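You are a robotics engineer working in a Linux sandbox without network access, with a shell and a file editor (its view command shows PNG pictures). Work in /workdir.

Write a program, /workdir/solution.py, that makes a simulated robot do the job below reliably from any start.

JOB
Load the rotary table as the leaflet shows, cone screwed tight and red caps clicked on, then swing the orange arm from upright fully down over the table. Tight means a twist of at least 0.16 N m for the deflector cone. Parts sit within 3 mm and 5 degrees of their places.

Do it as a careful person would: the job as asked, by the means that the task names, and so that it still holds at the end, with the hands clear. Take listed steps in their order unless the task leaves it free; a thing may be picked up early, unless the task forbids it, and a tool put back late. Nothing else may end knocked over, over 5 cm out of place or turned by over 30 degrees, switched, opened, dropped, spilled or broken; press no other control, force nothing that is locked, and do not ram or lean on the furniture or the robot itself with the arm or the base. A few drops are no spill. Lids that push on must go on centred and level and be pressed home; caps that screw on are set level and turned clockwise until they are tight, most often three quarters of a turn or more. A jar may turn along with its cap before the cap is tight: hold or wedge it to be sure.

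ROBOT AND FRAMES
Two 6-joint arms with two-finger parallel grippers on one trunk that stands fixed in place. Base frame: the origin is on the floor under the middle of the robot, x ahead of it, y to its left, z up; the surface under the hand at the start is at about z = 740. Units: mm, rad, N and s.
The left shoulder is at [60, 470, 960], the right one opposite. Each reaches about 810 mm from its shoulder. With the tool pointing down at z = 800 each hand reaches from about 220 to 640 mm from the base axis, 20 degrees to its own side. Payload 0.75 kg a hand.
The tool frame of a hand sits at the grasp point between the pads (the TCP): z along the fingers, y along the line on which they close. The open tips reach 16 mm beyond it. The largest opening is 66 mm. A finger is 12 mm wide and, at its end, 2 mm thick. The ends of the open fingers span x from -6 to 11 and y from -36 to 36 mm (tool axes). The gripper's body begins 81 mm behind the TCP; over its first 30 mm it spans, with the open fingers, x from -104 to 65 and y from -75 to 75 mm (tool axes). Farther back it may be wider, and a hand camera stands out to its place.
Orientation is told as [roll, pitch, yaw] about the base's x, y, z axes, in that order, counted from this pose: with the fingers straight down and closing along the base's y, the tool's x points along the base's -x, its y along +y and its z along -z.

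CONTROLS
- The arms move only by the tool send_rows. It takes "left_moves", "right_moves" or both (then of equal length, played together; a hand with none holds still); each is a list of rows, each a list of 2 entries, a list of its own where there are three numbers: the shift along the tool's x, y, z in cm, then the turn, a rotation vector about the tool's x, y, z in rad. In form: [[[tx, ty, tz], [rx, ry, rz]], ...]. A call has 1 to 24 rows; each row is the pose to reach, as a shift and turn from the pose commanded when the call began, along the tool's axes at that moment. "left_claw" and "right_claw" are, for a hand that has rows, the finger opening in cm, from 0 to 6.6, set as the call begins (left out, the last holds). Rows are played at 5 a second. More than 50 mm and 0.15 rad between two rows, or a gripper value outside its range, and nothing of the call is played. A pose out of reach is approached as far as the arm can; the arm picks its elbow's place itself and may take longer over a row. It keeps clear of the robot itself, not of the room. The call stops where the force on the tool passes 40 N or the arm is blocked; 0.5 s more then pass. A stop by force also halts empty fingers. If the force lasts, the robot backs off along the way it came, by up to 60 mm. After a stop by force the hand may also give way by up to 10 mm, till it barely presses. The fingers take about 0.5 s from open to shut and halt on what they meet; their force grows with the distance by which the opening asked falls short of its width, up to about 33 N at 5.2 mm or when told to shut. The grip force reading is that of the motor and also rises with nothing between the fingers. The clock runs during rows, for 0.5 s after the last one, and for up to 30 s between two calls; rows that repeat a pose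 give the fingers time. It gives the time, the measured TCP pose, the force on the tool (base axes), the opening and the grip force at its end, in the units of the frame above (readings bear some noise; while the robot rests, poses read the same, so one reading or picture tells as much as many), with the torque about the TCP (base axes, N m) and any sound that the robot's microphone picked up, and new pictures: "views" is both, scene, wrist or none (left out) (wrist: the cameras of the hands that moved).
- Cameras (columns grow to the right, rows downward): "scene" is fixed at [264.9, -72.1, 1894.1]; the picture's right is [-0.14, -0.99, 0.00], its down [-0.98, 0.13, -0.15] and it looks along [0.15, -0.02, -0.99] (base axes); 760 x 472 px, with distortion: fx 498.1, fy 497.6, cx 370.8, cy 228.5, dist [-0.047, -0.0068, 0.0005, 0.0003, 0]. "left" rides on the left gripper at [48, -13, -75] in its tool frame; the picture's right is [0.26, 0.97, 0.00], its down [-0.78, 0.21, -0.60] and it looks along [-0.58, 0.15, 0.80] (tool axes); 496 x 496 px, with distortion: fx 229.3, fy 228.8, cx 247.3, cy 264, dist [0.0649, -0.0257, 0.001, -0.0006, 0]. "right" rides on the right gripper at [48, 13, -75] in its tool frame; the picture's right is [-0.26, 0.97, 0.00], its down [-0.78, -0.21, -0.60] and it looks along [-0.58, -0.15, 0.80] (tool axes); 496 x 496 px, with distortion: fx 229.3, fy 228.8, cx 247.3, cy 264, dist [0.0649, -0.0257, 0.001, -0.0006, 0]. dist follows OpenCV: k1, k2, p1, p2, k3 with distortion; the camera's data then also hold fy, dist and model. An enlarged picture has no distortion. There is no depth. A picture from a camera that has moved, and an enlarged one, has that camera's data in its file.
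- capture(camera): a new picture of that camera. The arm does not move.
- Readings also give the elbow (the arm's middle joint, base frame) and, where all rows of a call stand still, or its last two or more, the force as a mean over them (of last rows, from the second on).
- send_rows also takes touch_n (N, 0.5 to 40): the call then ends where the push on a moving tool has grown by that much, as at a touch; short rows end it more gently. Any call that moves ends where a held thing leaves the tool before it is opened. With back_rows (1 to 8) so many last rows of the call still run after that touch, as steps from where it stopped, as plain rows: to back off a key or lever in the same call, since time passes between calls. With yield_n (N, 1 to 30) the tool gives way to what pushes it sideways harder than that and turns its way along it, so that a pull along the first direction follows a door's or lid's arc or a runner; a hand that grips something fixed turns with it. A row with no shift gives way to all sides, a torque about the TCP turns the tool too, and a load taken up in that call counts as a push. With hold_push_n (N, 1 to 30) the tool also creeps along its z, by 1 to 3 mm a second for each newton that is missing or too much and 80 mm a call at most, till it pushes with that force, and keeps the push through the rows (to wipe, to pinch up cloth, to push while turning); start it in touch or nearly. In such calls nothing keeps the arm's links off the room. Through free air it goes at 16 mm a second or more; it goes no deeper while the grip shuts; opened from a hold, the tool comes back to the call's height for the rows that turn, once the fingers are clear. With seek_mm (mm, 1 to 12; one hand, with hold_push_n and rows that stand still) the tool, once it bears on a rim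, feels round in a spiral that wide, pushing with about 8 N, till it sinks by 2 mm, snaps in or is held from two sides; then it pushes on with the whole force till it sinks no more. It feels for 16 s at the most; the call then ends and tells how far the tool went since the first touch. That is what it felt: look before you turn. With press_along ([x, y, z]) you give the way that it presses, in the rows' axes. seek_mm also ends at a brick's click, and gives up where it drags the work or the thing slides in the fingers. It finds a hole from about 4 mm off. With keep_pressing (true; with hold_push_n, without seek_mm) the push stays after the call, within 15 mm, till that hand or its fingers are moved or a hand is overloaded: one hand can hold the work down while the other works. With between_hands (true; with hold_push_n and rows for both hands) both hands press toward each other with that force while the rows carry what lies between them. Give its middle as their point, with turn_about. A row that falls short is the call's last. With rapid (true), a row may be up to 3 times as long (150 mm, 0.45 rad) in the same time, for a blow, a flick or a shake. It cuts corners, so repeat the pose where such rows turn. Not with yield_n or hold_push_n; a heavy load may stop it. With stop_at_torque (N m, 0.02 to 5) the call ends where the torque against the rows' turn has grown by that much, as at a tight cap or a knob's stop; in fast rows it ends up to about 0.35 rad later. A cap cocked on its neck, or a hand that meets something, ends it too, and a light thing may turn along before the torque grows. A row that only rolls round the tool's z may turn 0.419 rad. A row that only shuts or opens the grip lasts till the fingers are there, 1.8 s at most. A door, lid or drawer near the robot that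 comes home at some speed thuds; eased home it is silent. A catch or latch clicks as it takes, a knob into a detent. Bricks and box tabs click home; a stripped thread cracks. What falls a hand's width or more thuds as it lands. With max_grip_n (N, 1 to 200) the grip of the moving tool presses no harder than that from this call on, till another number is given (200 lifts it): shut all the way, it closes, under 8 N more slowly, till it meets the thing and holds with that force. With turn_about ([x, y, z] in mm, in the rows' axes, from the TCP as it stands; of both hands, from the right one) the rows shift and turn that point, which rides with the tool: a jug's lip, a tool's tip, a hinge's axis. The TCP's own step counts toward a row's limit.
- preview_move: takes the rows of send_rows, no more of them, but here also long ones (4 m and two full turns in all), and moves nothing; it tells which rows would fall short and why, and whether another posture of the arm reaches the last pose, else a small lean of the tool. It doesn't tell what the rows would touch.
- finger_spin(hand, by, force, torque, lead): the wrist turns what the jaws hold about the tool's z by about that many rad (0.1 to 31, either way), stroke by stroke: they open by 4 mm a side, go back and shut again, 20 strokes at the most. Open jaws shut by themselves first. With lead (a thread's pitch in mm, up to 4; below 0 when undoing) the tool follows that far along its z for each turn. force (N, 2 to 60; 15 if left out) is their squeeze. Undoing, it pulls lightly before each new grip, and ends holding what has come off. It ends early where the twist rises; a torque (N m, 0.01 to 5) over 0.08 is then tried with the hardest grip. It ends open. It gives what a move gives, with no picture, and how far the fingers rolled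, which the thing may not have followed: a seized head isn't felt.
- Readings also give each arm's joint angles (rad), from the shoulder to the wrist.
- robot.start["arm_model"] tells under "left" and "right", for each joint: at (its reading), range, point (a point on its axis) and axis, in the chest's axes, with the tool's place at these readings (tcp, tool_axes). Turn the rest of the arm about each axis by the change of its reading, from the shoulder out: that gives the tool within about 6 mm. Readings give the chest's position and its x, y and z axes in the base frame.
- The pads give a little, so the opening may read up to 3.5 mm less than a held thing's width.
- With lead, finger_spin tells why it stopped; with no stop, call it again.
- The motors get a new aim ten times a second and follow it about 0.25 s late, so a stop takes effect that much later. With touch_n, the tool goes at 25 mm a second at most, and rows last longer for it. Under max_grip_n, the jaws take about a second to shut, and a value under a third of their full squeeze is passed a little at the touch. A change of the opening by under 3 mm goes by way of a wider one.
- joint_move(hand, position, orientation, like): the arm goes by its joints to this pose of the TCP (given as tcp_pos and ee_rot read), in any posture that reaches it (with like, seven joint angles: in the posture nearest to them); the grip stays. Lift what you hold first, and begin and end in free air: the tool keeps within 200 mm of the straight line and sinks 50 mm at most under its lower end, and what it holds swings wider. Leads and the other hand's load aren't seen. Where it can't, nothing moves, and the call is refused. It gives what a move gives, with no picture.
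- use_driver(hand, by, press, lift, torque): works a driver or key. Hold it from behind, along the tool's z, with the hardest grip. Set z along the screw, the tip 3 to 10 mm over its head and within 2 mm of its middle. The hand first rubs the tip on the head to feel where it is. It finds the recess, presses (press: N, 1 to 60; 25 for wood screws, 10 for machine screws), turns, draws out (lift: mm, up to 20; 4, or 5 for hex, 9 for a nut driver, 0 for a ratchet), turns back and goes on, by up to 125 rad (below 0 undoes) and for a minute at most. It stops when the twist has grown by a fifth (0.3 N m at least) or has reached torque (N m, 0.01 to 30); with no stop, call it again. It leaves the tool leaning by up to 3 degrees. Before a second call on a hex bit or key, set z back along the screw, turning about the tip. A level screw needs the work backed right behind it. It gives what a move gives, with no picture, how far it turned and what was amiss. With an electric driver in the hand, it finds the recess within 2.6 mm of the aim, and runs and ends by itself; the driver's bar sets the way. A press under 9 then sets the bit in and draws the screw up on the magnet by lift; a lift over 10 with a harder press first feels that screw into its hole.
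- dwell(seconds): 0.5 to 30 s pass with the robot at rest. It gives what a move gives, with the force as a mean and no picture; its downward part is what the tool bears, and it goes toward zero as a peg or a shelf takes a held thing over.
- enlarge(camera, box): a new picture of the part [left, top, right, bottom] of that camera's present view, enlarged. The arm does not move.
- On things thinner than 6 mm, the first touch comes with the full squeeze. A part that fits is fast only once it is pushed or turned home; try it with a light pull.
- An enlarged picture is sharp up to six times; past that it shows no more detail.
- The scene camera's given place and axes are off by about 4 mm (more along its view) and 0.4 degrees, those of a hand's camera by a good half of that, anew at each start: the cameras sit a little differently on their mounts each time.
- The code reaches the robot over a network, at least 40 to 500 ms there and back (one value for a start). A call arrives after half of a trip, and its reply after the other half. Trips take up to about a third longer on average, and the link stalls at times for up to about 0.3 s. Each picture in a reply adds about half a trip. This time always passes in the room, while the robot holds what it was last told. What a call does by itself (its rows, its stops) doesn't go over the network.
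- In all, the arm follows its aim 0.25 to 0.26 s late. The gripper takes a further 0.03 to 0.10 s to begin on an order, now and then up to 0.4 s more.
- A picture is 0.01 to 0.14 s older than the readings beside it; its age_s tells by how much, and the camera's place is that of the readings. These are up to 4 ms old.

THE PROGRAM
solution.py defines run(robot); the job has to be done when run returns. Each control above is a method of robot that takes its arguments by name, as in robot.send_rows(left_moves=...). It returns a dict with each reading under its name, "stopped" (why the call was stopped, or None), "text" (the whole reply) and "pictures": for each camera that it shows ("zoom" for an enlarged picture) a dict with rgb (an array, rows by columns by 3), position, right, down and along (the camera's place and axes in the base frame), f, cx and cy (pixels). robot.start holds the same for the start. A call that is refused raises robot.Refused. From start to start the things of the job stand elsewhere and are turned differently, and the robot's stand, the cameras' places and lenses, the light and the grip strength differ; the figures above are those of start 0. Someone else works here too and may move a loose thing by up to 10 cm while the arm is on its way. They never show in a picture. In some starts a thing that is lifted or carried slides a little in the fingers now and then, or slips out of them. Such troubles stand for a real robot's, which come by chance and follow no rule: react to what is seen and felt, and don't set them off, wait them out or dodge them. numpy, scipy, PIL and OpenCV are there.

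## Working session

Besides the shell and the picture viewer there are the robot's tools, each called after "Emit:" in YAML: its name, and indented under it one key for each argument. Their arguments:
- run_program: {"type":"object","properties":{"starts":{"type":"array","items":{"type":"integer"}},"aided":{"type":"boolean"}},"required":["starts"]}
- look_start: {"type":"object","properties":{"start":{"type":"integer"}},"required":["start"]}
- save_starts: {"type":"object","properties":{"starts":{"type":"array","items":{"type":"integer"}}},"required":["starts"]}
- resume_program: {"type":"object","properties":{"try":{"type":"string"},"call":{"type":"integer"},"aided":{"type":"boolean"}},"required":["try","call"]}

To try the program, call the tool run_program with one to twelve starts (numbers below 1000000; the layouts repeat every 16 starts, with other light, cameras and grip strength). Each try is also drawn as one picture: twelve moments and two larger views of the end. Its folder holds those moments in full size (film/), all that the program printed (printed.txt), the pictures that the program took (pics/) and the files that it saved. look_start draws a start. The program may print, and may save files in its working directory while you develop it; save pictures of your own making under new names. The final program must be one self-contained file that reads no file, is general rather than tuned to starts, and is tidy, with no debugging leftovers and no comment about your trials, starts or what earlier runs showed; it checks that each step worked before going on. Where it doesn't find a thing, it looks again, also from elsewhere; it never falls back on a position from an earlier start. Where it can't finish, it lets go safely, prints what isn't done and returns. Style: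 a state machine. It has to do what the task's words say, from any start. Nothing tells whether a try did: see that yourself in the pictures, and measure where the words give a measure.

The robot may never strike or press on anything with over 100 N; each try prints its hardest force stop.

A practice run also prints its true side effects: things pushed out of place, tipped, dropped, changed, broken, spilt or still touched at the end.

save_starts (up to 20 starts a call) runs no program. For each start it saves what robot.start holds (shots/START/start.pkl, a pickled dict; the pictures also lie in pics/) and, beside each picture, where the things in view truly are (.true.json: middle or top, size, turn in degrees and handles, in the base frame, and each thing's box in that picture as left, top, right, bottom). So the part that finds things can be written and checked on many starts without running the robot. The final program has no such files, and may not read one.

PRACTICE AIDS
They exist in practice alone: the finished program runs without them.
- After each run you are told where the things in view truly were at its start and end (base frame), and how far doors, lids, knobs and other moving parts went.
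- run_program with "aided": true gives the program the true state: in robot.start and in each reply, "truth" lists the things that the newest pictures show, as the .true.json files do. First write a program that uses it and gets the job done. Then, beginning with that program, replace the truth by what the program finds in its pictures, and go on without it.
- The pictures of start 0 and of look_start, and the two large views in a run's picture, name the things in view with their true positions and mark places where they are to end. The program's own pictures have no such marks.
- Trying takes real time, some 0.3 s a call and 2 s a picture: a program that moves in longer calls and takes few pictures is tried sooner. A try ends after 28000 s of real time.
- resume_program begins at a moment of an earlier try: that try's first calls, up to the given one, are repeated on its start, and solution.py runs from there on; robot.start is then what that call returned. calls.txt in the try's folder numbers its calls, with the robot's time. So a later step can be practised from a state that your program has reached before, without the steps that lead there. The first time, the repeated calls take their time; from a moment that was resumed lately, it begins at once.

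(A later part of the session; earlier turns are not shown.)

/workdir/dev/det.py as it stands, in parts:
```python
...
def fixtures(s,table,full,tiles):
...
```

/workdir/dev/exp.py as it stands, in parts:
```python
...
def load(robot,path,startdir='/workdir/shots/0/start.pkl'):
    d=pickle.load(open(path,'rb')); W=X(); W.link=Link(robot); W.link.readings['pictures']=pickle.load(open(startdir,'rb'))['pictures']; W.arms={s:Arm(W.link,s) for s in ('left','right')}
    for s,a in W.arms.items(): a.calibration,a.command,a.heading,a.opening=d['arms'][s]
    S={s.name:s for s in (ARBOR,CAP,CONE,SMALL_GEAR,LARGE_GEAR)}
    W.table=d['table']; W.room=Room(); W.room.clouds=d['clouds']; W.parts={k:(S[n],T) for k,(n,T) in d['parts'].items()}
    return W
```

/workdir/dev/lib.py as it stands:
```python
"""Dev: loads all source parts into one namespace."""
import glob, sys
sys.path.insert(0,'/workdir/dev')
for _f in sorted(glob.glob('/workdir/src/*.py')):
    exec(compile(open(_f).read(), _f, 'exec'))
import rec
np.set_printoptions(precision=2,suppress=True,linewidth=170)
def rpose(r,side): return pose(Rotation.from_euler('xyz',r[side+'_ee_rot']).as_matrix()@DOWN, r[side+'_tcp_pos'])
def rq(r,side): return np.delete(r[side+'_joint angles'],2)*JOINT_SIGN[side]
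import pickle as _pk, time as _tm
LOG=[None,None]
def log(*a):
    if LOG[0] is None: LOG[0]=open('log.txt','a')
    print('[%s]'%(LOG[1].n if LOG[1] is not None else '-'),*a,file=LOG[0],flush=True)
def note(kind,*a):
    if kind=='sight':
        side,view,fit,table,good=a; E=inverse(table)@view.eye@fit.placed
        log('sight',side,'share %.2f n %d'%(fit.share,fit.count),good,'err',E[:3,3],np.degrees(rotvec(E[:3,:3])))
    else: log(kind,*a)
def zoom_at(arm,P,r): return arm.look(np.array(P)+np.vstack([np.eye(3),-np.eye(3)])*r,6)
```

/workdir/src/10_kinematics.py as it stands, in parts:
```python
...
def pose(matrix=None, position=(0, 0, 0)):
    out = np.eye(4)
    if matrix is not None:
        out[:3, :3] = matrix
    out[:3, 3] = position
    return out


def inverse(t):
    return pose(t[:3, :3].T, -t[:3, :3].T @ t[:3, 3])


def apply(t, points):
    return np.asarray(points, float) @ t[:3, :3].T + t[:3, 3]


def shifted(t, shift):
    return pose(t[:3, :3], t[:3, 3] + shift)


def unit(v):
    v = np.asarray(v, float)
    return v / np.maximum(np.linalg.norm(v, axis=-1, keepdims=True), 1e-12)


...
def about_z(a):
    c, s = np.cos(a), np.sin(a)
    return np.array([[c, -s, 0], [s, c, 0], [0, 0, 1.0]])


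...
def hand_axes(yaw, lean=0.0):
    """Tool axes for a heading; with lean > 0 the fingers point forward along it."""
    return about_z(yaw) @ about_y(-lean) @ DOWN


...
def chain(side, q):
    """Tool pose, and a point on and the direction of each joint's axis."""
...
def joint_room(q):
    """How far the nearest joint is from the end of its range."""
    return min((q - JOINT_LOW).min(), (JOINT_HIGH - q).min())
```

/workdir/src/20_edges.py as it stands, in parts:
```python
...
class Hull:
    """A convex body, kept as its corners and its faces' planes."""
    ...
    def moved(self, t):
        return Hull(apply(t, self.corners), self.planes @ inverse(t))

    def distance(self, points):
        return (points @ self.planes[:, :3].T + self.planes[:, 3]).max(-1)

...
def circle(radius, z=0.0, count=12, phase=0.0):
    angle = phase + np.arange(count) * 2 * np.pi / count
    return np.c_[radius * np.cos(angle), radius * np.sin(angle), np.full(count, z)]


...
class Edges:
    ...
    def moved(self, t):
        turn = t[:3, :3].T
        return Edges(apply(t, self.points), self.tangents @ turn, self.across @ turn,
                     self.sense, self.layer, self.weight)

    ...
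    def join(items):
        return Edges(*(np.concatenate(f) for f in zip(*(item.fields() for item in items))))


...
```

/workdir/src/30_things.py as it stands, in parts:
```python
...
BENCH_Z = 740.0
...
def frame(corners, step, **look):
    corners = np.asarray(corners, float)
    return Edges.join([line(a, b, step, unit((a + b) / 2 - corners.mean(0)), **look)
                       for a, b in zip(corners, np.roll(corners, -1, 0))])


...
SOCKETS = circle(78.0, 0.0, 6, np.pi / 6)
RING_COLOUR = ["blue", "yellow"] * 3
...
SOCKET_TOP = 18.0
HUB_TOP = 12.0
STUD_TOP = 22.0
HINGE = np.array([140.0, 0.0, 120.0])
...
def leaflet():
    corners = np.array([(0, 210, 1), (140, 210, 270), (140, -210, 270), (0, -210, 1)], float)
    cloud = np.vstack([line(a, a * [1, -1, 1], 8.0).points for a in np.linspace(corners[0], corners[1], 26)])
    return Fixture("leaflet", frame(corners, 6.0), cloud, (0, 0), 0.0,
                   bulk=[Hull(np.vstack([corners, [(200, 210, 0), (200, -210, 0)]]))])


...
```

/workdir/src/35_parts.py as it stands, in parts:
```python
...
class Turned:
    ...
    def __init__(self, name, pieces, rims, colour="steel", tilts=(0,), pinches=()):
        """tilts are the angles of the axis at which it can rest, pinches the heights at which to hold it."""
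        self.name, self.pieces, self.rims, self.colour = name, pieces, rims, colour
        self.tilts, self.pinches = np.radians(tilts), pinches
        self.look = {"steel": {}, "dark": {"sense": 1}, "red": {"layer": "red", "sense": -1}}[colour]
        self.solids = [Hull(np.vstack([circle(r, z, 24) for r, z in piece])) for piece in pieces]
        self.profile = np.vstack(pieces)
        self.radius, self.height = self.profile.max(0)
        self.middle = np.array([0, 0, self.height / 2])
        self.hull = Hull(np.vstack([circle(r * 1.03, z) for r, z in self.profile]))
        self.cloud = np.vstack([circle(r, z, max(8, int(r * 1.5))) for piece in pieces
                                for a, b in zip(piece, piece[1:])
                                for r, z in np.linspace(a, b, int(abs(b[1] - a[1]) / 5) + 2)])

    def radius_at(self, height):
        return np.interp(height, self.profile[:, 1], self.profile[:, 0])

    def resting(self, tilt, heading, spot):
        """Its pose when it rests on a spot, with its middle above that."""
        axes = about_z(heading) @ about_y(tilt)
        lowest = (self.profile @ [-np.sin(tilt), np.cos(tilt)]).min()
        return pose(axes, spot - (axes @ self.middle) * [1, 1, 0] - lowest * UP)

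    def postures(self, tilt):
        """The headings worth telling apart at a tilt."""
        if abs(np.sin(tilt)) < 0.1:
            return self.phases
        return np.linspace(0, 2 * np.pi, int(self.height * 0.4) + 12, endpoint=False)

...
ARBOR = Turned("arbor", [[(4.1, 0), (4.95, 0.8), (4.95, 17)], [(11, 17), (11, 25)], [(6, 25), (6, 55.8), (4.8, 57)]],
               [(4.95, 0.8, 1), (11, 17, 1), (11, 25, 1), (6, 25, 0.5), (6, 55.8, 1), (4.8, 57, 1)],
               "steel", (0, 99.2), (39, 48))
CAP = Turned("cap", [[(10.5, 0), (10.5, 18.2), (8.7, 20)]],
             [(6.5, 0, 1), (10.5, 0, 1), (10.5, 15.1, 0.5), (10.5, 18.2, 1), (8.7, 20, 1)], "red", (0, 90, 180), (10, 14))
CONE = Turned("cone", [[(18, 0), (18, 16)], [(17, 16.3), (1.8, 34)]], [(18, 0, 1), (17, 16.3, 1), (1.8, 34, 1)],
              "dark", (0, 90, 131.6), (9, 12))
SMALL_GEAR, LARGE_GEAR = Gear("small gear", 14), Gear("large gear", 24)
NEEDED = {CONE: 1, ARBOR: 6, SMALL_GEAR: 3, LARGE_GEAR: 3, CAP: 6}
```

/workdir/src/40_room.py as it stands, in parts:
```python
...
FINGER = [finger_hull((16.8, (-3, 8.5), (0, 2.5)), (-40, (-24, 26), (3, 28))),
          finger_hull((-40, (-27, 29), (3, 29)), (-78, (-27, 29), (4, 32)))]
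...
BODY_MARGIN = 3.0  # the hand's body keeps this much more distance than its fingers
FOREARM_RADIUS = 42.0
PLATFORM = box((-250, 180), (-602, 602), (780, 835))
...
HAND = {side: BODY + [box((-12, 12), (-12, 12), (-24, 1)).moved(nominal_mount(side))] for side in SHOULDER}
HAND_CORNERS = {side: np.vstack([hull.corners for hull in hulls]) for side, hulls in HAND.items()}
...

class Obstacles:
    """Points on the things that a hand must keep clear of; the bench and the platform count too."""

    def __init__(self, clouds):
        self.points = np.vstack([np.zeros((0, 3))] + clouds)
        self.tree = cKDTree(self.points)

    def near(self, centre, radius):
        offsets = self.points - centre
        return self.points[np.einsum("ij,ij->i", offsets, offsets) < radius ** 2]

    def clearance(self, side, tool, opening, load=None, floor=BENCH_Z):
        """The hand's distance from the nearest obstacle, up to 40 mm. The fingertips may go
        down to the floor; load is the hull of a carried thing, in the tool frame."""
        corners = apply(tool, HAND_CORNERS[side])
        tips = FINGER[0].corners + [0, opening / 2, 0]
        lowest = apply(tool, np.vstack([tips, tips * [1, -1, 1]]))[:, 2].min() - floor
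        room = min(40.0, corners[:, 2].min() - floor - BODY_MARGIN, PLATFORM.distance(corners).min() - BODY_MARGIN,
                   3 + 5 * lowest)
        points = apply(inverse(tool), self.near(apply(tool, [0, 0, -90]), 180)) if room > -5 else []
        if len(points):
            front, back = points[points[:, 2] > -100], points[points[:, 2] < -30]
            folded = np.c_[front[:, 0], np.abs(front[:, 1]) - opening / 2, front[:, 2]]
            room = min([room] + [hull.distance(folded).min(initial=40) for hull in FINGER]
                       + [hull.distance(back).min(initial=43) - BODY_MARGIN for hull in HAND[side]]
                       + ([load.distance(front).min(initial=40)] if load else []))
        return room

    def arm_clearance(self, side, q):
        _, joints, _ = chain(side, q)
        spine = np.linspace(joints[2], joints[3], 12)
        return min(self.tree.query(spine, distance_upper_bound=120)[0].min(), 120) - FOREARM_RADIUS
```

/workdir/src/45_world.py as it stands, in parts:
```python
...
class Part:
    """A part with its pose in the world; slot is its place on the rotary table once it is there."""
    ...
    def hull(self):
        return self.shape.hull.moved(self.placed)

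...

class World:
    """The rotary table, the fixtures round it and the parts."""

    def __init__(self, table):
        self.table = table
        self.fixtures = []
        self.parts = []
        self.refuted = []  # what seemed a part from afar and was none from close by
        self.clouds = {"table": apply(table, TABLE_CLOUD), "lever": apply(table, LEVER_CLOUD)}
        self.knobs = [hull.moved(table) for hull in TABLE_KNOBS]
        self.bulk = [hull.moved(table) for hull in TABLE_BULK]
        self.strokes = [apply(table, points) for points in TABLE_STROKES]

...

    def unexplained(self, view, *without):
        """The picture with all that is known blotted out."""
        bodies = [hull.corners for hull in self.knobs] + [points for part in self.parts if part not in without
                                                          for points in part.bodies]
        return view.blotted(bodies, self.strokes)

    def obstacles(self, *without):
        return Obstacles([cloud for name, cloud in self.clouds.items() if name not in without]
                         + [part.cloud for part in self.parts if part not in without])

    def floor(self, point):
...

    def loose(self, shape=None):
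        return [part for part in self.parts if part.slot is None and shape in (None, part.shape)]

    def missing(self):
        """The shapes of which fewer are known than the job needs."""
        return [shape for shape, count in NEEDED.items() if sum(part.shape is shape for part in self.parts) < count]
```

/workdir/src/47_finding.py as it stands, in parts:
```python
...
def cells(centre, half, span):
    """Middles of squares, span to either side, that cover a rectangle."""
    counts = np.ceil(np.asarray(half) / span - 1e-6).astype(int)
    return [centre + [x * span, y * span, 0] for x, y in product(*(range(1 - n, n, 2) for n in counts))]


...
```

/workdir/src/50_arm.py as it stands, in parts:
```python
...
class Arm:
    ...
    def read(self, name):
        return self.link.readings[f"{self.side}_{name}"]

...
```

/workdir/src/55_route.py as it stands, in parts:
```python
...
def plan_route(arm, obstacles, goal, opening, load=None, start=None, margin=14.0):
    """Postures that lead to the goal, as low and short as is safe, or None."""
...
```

```bash
cd /workdir; python3 - <<'E'
p='src/35_parts.py'; s=open(p).read()
s=s.replace('''        self.cloud = np.vstack([circle(r, z, max(8, int(r * 1.5))) for piece in pieces
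                                for a, b in zip(piece, piece[1:])
                                for r, z in np.linspace(a, b, int(abs(b[1] - a[1]) / 5) + 2)])
''','''        skin = np.vstack([(0, 0), self.profile, (0, self.height)])
        self.cloud = np.vstack([circle(r, z, max(6, int(r * 1.4))) for a, b in zip(skin, skin[1:])
                                for r, z in np.linspace(a, b, int(np.linalg.norm(b - a) / 6) + 1, endpoint=False) if r > 0])
''')
s=s.replace('''    def postures(self''','''    def squared(self, placed):
        """The same pose, turned about the part's axis so that its y axis is level."""
        across = np.cross(UP, placed[:3, 2])
        if np.linalg.norm(across) < 0.3:
            return placed
        return pose(np.c_[np.cross(unit(across), placed[:3, 2]), unit(across), placed[:3, 2]], placed[:3, 3])

    def postures(self''')
open(p,'w').write(s)

p='src/40_room.py'; s=open(p).read()
a=s.index('class Obstacles')
s=s[:a]+'''class Obstacles:
    """Points on the things that a hand must keep clear of; the platform counts too, and all below the floor."""

    def __init__(self, clouds, floor):
        self.points = np.vstack(clouds)
        self.tree = cKDTree(self.points)
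        self.floor = floor

    def near(self, centre, radius):
        offsets = self.points - centre
        return self.points[np.einsum("ij,ij->i", offsets, offsets) < radius ** 2]

    def clearance(self, side, tool, opening, load=None):
        """The hand's distance from the nearest obstacle, up to 40 mm. The fingertips may go
        down to the floor; load is the hull of a carried thing, in the tool frame."""
        corners = apply(tool, HAND_CORNERS[side])
        tips = FINGER[0].corners + [0, opening / 2, 0]
        lowest = apply(tool, np.vstack([tips, tips * [1, -1, 1]] + ([load.corners] if load else [])))[:, 2].min()
        room = min(40.0, corners[:, 2].min() - self.floor - BODY_MARGIN, PLATFORM.distance(corners).min() - BODY_MARGIN,
                   5 + 4 * (lowest - self.floor))
        points = apply(inverse(tool), self.near(apply(tool, [0, 0, -90]), 180)) if room > -5 else []
        if len(points):
            front, back = points[points[:, 2] > -100], points[points[:, 2] < -30]
            folded = np.c_[front[:, 0], np.abs(front[:, 1]) - opening / 2, front[:, 2]]
            room = min([room] + [hull.distance(folded).min(initial=40) for hull in FINGER]
                       + [hull.distance(back).min(initial=43) - BODY_MARGIN for hull in HAND[side]]
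                       + ([load.distance(front).min(initial=40)] if load else []))
        return room

    def arm_clearance(self, side, q):
        _, joints, _ = chain(side, q)
        spine = np.linspace(joints[2], joints[3], 12)
        return min(self.tree.query(spine, distance_upper_bound=120)[0].min(), 120) - FOREARM_RADIUS
'''
open(p,'w').write(s)

p='src/45_world.py'; s=open(p).read()
s=s.replace('''class World:''','''class Slot:
    """A place for a part. entry is the height above it at which the part begins to engage."""

    def __init__(self, shape, placed, entry=0.0, push=2.0):
        self.shape, self.placed, self.entry, self.push = shape, placed, entry, push


def job_steps(table):
    """The places on the rotary table, step by step as in the leaflet."""
    def ring(shapes, z, top, push):
        return [Slot(shape, table @ pose(None, place + z * UP), top - z, push) for shape, place in zip(shapes, SOCKETS)]

    gears = [LARGE_GEAR if colour == "blue" else SMALL_GEAR for colour in RING_COLOUR]
    return [[Slot(CONE, table @ pose(None, THREAD_TOP * UP), STUD_TOP - THREAD_TOP, 3.0)],
            ring([ARBOR] * 6, 1.0, SOCKET_TOP, 5.0), ring(gears, 26.0, 58.0, 4.0), ring([CAP] * 6, 43.0, 58.0, 16.0)]


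class World:''')
s=s.replace('''        self.fixtures = []
''','''        self.steps = job_steps(table)
        self.fixtures = []
''')
s=s.replace('''    def obstacles(self, *without):
        return Obstacles([cloud for name, cloud in self.clouds.items() if name not in without]
                         + [part.cloud for part in self.parts if part not in without])
''','''    def obstacles(self, *without, floor=BENCH_Z):
        return Obstacles([cloud for name, cloud in self.clouds.items() if name not in without]
                         + [part.cloud for part in self.parts if part not in without], floor)

    def around(self, part, placed):
        """The obstacles for a hand that takes or leaves a part at a pose."""
        lowest = apply(placed, part.shape.cloud)[:, 2].min()
        floor = self.floor(apply(placed, part.shape.middle))
        return self.obstacles(part, floor=lowest if lowest < floor + 6 else floor)
''')
s=s.replace('''    def loose(self, shape=None):
        return [part for part in self.parts if part.slot is None and shape in (None, part.shape)]
''','''    def loose(self, shape=None):
        return [part for part in self.parts if part.slot is None and shape in (None, part.shape)]

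    def open_slots(self):
        """The empty places of the first step that is not done yet."""
        filled = [part.slot for part in self.parts]
        return next(filter(None, ([slot for slot in step if slot not in filled] for step in self.steps)), [])
''')
open(p,'w').write(s)
p='src/30_things.py'; s=open(p).read()
s=s.replace("STUD_TOP = 22.0","THREAD_TOP = 15.2\nSTUD_TOP = 22.0")
open(p,'w').write(s)
E
cat > src/60_grasps.py <<'E'
# ---------------------------------------------------------------- choosing grasps

PINCH = np.array([2.5, 0.0, 12.0])  # the spot between the fingertips that holds a part, in the tool frame
LEANS = (0.0, 0.3, 0.55, 0.8, 1.0, 1.2, 1.5, 1.8, 2.1, 2.35)
SPINS = [pose(about_z(angle)) for angle in np.arange(24) * np.pi / 12]
LEAST_ROOM = 1.5
PICK_RISE = 48.0
RELAY_COST = 7.0  # what putting a part down on the way is worth, in the measure of Reach.cost


class Grip:
    """A way to hold a part: pinched at a height on its axis, the tool leaning against that axis."""

    def __init__(self, shape, height, lean, pinch=PINCH):
        axes = hand_axes(0.0, lean).T
        self.held = pose(axes, pinch - height * axes[:, 2])
        self.width = 2 * shape.radius_at(height)
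        self.cost = 2.5 * abs(lean) + 1.5 * (lean < 0) + 0.7 * (height != shape.pinches[0])


GRIPS = {shape: [Grip(shape, height, lean) for height in shape.pinches for lean in {s * a for a in LEANS for s in (1, -1)}]
         for shape in NEEDED}


class Reach:
    """A tool pose at which an arm takes or leaves a part, coming straight down from rise above it."""

    def __init__(self, arm, tool, rise, opening, cost):
        self.arm, self.tool, self.rise, self.opening, self.cost = arm, tool, rise, opening, cost
        self.hover = arm.joints(shifted(tool, rise * UP))


def strain(q):
    """How ill a posture suits fine work."""
    if q is None or q[2] < 0.62 or abs(q[4]) < 0.25 or joint_room(q) < 0.15:
        return np.inf
    return 1.2 * abs(q[3]) + 0.25 * abs(q[5]) + 6 * max(0.6 - abs(q[4]), 0) + 5 * max(1.0 - q[2], 0)


def room_for(arm, obstacles, tool, rise, opening):
    room = 40.0
    for height in (0, 0.3 * rise, 0.65 * rise, rise):
        room = min(room, obstacles.clearance(arm.side, shifted(tool, height * UP), opening))
        if room < LEAST_ROOM:
            break
    return room


def best_reach(arm, obstacles, placed, held, width, rise, limit=np.inf):
    """The best way for an arm to have a held part at a pose, if one costs less than limit."""
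    options, to_tool = [], inverse(held)
    if np.linalg.norm(placed[:3, 3] - SHOULDER[arm.side]) > 850:
        return None
    for spin in SPINS:
        tool = placed @ spin @ to_tool
        q = arm.joints(tool) if tool[2, 2] < -0.3 else None
        if strain(q) < limit:
            high = arm.joints(shifted(tool, rise * UP))
            if strain(high) < np.inf and np.abs(high - q).max() < 0.6:
                options.append((strain(q), tool, q))
    best = None
    for cost, tool, q in sorted(options, key=lambda option: option[0]):
        for spare, extra in ((14, 0.0), (8, 2.0)):
            if cost + extra >= limit or obstacles.arm_clearance(arm.side, q + arm.calibration[:6]) < 10:
                break
            opening = min(width + spare, FULL_OPENING)
            room = room_for(arm, obstacles, tool, rise, opening)
            total = cost + extra + max(9 - room, 0) ** 2 / 8
            if room >= LEAST_ROOM and total < limit:
                best, limit = Reach(arm, tool, rise, opening, total), total
    return best


def best_of(arm, places, held, width, limit):
    """Of places given as (label, obstacles, pose, rise, cost) the best one to reach, as (cost, label, reach)."""
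    best = None
    for label, obstacles, placed, rise, cost in places:
        reach = best_reach(arm, obstacles, placed, held, width, rise, limit - cost)
        if reach:
            limit = cost + reach.cost
            best = limit, label, reach
    return best


def rise_over(slot):
    return max(slot.entry + 24, 40.0)


class Move:
    """A part to be taken with a grip and brought to a slot."""

    def __init__(self, part, grip, pick, slot, cost):
        self.part, self.grip, self.pick, self.slot, self.cost = part, grip, pick, slot, cost
        self.arm = pick.arm


class Planner:
    """Chooses which part goes where next, by which arm and with which grip."""

    def __init__(self, world, arms):
        self.world, self.arms = world, arms
        self.setbacks = []  # the grips that have failed

    def best_move(self, parts, slots, limit=np.inf, poses=None):
        """The cheapest way to bring one of the parts, all of one shape, to one of the slots."""
        world, shape, best = self.world, parts[0].shape, None
        poses = poses or [shape.squared(part.placed) for part in parts]
        sources = [(part, world.around(part, placed), placed, PICK_RISE, 0.0) for part, placed in zip(parts, poses)]
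        rooms = [world.around(parts[0], slot.placed) for slot in slots]
        choices = [(grip.cost + 2.0 * self.setbacks.count(grip) + (0 if arm.sightings else 2.0), grip, arm)
                   for grip in GRIPS[shape] for arm in self.arms]
        for base, grip, arm in sorted(choices, key=lambda choice: choice[0]):
            pick = base < limit and best_of(arm, sources, grip.held, grip.width, limit - base)
            if not pick:
                continue
            # Each arm fills first what the other one reaches worst.
            other = SHOULDER["left" if arm.side == "right" else "right"]
            spans = np.array([np.linalg.norm(slot.placed[:3, 3] - other) for slot in slots])
            targets = [(slot, room, slot.placed, rise_over(slot), cost)
                       for slot, room, cost in zip(slots, rooms, 0.006 * (spans.max() - spans))]
            place = best_of(arm, targets, grip.held, grip.width, limit - base - pick[0])
            if place:
                limit = base + pick[0] + place[0]
                best = Move(pick[1], grip, pick[2], place[1], limit)
        return best

    def free_spots(self, part, towards):
        """Spots on the bench with room round them, among the other things, nearest to the given points first."""
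        world = self.world
        points = world.obstacles(part).points[:, :2]
        grid = np.array(cells(world.table[:3, 3], (260, 520), 10.0))
        grid = grid[[world.floor(spot) < BENCH_Z + 5 for spot in grid]]
        room = cKDTree(points).query(grid[:, :2])[0]
        border = world.border.distance(grid * [1, 1, 0])
        score = (np.max([np.linalg.norm((grid - point)[:, :2], axis=1) for point in towards], axis=0)
                 - 3 * np.minimum(room, 50) + 2 * np.maximum(border + 30, 0))
        spots = []
        for k in np.argsort(score):
            if (room[k] > part.shape.radius + 14 and border[k] < -5 and len(spots) < 10
                    and all(np.linalg.norm(grid[k, :2] - spot[:2]) > 45 for spot in spots)):
                spots.append(np.r_[grid[k, :2], world.floor(grid[k])])
        return spots

    def resting_places(self, part, tilt, towards):
        shape = part.shape
        headings = np.arange(8) * np.pi / 4 if tilt else [0.0]
        obstacles = self.world.obstacles(part)
        poses = [shape.resting(tilt, heading, spot) for spot in self.free_spots(part, towards) for heading in headings]
        return [Slot(shape, placed) for placed in poses if obstacles.tree.query(apply(placed, shape.cloud))[0].min() > 8]

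    def best_relay(self, part, slots, limit):
        """The cheapest move to a free spot from where the part can go on to one of the slots."""
        shoulders = [SHOULDER[min(SHOULDER, key=lambda side: np.linalg.norm(SHOULDER[side] - point))]
                     for point in (part.middle, self.world.table[:3, 3])]
        best = None
        for tilt in part.shape.tilts[part.shape.tilts < part.tilt + 0.5]:
            for stop in self.resting_places(part, tilt, shoulders)[:24]:
                first = self.best_move([part], [stop], limit - RELAY_COST)
                second = first and self.best_move([part], slots, limit - RELAY_COST - first.cost, [stop.placed])
                if second:
                    first.cost += RELAY_COST + second.cost
                    best, limit = first, first.cost - 1.5
            if best:
                break
        return best

    def best_clearing(self, part):
        """A move that makes a part easier to take: it is tipped half-way up, or a neighbour is set aside."""
        neighbours = sorted(self.world.loose(), key=lambda other: np.linalg.norm(other.middle - part.middle))
        for other in neighbours[:4]:
            tilts = other.shape.tilts[other.shape.tilts < other.tilt + (-0.5 if other is part else 0.5)]
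            for tilt in tilts if np.linalg.norm(other.middle - part.middle) < 90 else []:
                stops = [stop for stop in self.resting_places(other, tilt, [other.middle, self.world.table[:3, 3]])
                         if other is part or np.linalg.norm(stop.placed[:3, 3] - part.middle) > 120]
                move = stops and self.best_move([other], stops[:16])
                if move:
                    return move
        return None

    def next_move(self):
        """What to carry next for the step in hand, or None where nothing can be done."""
        slots = self.world.open_slots()
        work = [(parts, [slot for slot in slots if slot.shape is shape]) for shape in NEEDED
                if (parts := self.world.loose(shape)) and any(slot.shape is shape for slot in slots)]
        best = None
        for parts, places in work:
            best = self.best_move(parts, places, best.cost if best else np.inf) or best
        for part, places in [(part, places) for parts, places in work for part in parts]:
            if not best or (best.cost > RELAY_COST + 4 and best.slot in slots):
                best = self.best_relay(part, places, best.cost if best else np.inf) or best
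        for part in [part for parts, _ in work for part in parts]:
            best = best or self.best_clearing(part)
        return best
E
python3 - <<'E'
p='/workdir/src/45_world.py'; s=open(p).read()
s=s.replace('''        self.refuted = []''','''        self.border = None  # a prism round all that stood on the bench at first
        self.refuted = []''')
s=s.replace('''    def unexplained(self''','''    def mark_border(self):
        points = self.obstacles().points
        points = points[points[:, 2] < BENCH_Z + 15] * [1, 1, 0]
        self.border = Hull(np.vstack([points + 500 * UP, points - 500 * UP]))

    def unexplained(self''')
open(p,'w').write(s)
E
cat > dev/plan.py <<'E'
from det import *
S={s.name:s for s in NEEDED}
class FL: pass
def mkworld(s):
    table,eye=pickle.load(open(glob.glob(f'/workdir/runs/01[23]_start{s}')[0]+'/bench.pkl','rb')); w=fixtures(s,table,None,None)
    w.parts=[Part(S[n],T,sc) for n,T,sc in pickle.load(open(f'/workdir/dev/cache/parts{s}.pkl','rb'))]
    if s==14: w.parts.append(Part(SMALL_GEAR,table@pose(None,[205,-25,-48]),.5))
    w.mark_border(); link=FL(); link.readings=pickle.load(open('/workdir/shots/0/start.pkl','rb'))
    arms=[Arm(link,x) for x in ('right','left')]; arms[0].sightings=[1]
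    return w,arms
def desc(g): return 'l%.2f'%np.arctan2(*(-g.held[[0,2],2]*[1,1])) 
if __name__=='__main__':
  for s in map(int,sys.argv[1:]):
    w,arms=mkworld(s); P=Planner(w,arms); out=[]; t0=time.time(); worst=0; at={a.side:PARK[a.side] for a in arms}
    for n in range(40):
        if not w.open_slots(): break
        t=time.time(); m=P.next_move(); worst=max(worst,time.time()-t)
        if m is None: out.append('STUCK %s'%[(p.shape.name,p.middle-w.table[:3,3]) for p in w.loose() if p.shape in [x.shape for x in w.open_slots()]]); break
        a=m.arm; a.sightings=[1]; direct=m.slot in w.open_slots(); fl=''
        for b in arms:
            if b is not a and at[b.side] is not PARK[b.side]:
                if plan_route(b,w.obstacles(floor=760),PARK[b.side],40,start=at[b.side]) is None: fl+='!park'
                at[b.side]=PARK[b.side]
        if plan_route(a,w.obstacles(floor=760),m.pick.hover,m.pick.opening,start=at[a.side]) is None: fl+='!to'
        pl=best_reach(a,w.around(m.part,m.slot.placed),m.slot.placed,m.grip.held,m.grip.width,rise_over(m.slot))
        if plan_route(a,w.obstacles(m.part,floor=760),pl.hover,m.grip.width,m.part.shape.hull.moved(m.grip.held),start=m.pick.hover) is None: fl+='!carry'
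        at[a.side]=pl.hover
        out.append('%s%s%s:%.1f%s%s'%(a.side[0].upper() if a.side=='left' else '',m.part.shape.name[:2],'' if direct else '~%s'%(m.slot.placed[:2,3]-w.table[:2,3]).round(),m.cost,desc(m.grip) if m.cost>4 else '',fl))
        m.part.placed=m.slot.placed; m.part.slot=m.slot if direct else None
    print(s,w.table[:2,3].round(),'t %.0f worst %.1f'%(time.time()-t0,worst),' '.join(out),flush=True)
E
export OMP_NUM_THREADS=1 OPENBLAS_NUM_THREADS=1; (timeout 570 python3 dev/plan.py 0 1 2 3 4 5 6 7 > /tmp/a.txt 2>&1 & timeout 570 python3 dev/plan.py 8 9 10 11 12 13 14 15 > /tmp/b.txt 2>&1; wait); cat /tmp/a.txt /tmp/b.txt
```

```text
0 [ 506. -168.] t 0 worst 0.4 STUCK [('cone', array([ 254.44, -165.16,  -31.16]))]
1 [ 454. -317.] t 7 worst 2.4 co:0.3 ar:0.0 ar:0.4 ar:1.4 ar:2.5!carry ar:5.5l0.80!to Lar~[-170.  170.]:11.5l0.55 ar:0.0 la:0.0 sm:0.4 la:0.4 sm:1.9 sm:4.6l0.30 STUCK [('large gear', array([209.21, -11.77, -39.99]))]
2 [ 455. -228.] t 4 worst 1.5 co:1.1 ar:0.0 ar:0.4 ar:2.9!carry Lar:8.8l1.00!park Lar:7.7l1.20 STUCK [('arbor', array([191.98,  93.33, -19.5 ]))]
3 [ 453. -322.] t 28 worst 9.3 co:1.5 ar:0.0 ar:0.4 ar:1.5!carry ar:2.0!to!carry ar:1.9!to ca~[ 10. 210.]:0.5 ar~[ -98. -210.]:15.3l1.80 ar:2.6 sm:0.4 sm:0.8 la:1.3 la:3.0!carry sm:3.0!to la:5.4l-0.30!to ca:0.8 ca:1.2 ca:2.1 ca:4.1l0.55!carry Lca~[-90. 390.]:10.9l-0.00 ca:1.9 Lca~[-170.  250.]:8.7l0.30 ca:0.7
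4 [ 456. -320.] t 7 worst 2.3 ca~[ 130. -170.]:1.7!carry ca~[170. -90.]:3.3 STUCK [('cone', array([159.66,  79.04, -30.99]))]
5 [ 453. -320.] t 3 worst 0.4 co:0.9 ar:0.0 ar:2.8!carry ar:4.6l0.80!to ar:5.1l1.00 Lar~[-30. 410.]:11.7l-0.00 ar:2.6!carry STUCK [('arbor', array([207.74, 361.18, -19.52]))]
6 [ 451. -317.] t 8 worst 0.8 co:0.1 ar:0.0 ar:0.4 ar:1.5!carry ar:1.1!to ar:1.3!to ar:3.0 la:0.0 sm:0.4 la:0.9 sm:2.2 la:3.4!carry sm:5.4l-0.30!to ca:1.2!to!carry ca:2.3!carry ca:2.2!to!carry ca:6.5l0.55 ca:7.0l0.80 Lca~[-30. 370.]:12.6l0.30 ca:2.7
7 [ 461. -177.] t 8 worst 0.7 co:0.9 ar:2.5 ar:2.8!carry ar:2.8!to Lar:6.6l0.55 Lar:4.8l1.00 Lar~[-170.  190.]:13.4l0.80 ar:1.3!carry la:0.1!to sm:0.4 la:0.7 sm:0.8 la:2.8!carry sm:3.4!to!carry ca:0.7!to Lca:4.9l0.80 Lca:5.6l0.80 Lca~[-170.  150.]:8.2l-0.00 ca:1.1 Lca~[-170.  150.]:9.8l-0.00 ca:2.8 Lca~[-170.  150.]:12.8l0.55!park ca:2.9
8 [ 447. -117.] t 19 worst 8.5 co:0.0 ar:0.1 ar:0.4 ar:3.4 Lar:4.3l0.30 Lar:2.4 Lar~[-190.   90.]:22.2l1.80 Lar:8.1l1.20 la:0.0 sm:0.5 sm:1.6 la:1.9 sm:3.1!carry la:3.3!carry ca:1.9!to Lca:3.5 Lca:4.1l0.55 Lca:5.2l0.80 Lca:6.5l0.80 Lca~[-170.  110.]:10.1l-0.00 ca:3.0
9 [ 451. -121.] t 12 worst 2.0 co:1.5 ar:0.3 ar:2.9!carry ar:3.1!to Lar:4.7l0.55 Lar:2.9 Lar:5.0l0.80 sm:0.4 la:0.9 sm:2.4 la:2.5 sm:3.1!carry la:8.5l-0.30!carry ca:0.8 Lca:3.9 Lca:4.3l0.55 Lca:10.9l0.80 STUCK [('cap', array([150.05,  64.3 , -38.13])), ('cap', array([199.8 ,  70.24, -38.11]))]
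10 [ 462. -165.] t 2 worst 0.7 co:0.3 ar:0.0 ar:1.6!carry ar:2.6!to Lar:5.7l0.55 Lar:7.3l1.20 STUCK [('arbor', array([181.39, 120.55, -19.51]))]
11 [ 461. -322.] t 10 worst 2.8 co:1.4 ar:0.0 ar:0.4 ar:0.8 ar:0.8 ar:2.0!carry ar:5.8l0.80!to la:0.0 sm:0.4 la:0.5 sm:1.7 la:2.9!to!carry sm:3.6!to ca:0.7 ca:3.1!to!carry ca:4.1l0.55 ca:4.2l0.55 ca:6.3l0.80 STUCK [('cap', array([160.79,  73.09, -38.12]))]
12 [ 460. -315.] t 9 worst 0.7 co:0.1 ar:0.0 ar:1.4!to!carry ar:1.1!to ar:2.8!to!carry ar:2.7!to Lar~[-150.  370.]:9.9l-0.00 ar:0.8 la:0.7 la:1.5 sm:1.6 sm:1.6 sm:3.0 la:5.3l0.80!to!carry ca:1.0 ca:2.6 ca:2.6 ca:4.3l0.55!carry ca:7.5l0.80 Lca~[-150.  370.]:10.5l0.30 ca:1.9
13 [ 445. -120.] t 8 worst 1.1 co:0.9 ar:0.1 ar:0.5 ar:1.1 ar:2.3!carry Lar:4.4l0.30 Lar:4.4l0.80 la:0.0 sm:0.4 la:1.1 sm:2.2 sm:3.2 la:4.6l0.55!to!carry Lca:3.5 Lca:3.6 Lca:5.2l0.80 Lca:6.9l0.80 Lca~[-150.  110.]:8.8l-0.00 ca:0.8 STUCK [('cap', array([126.2 , 153.18, -38.03]))]
14 [ 454. -219.] t 4 worst 1.8 co:0.1!to ar:0.0 ar:1.6!carry ar:2.9!to Lar:7.3l0.80 STUCK [('arbor', array([187.93,  87.44, -19.54])), ('arbor', array([197.79, 200.64, -19.51]))]
15 [ 456. -322.] t 5 worst 1.9 co:3.0 ar:0.0 ar:0.4 ar:1.4!carry ar:4.7l-0.55!to ar:8.1l-0.80 ca~[ 70. 210.]:7.5l0.80 STUCK [('arbor', array([ 37.86, 355.22, -33.78]))]
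```

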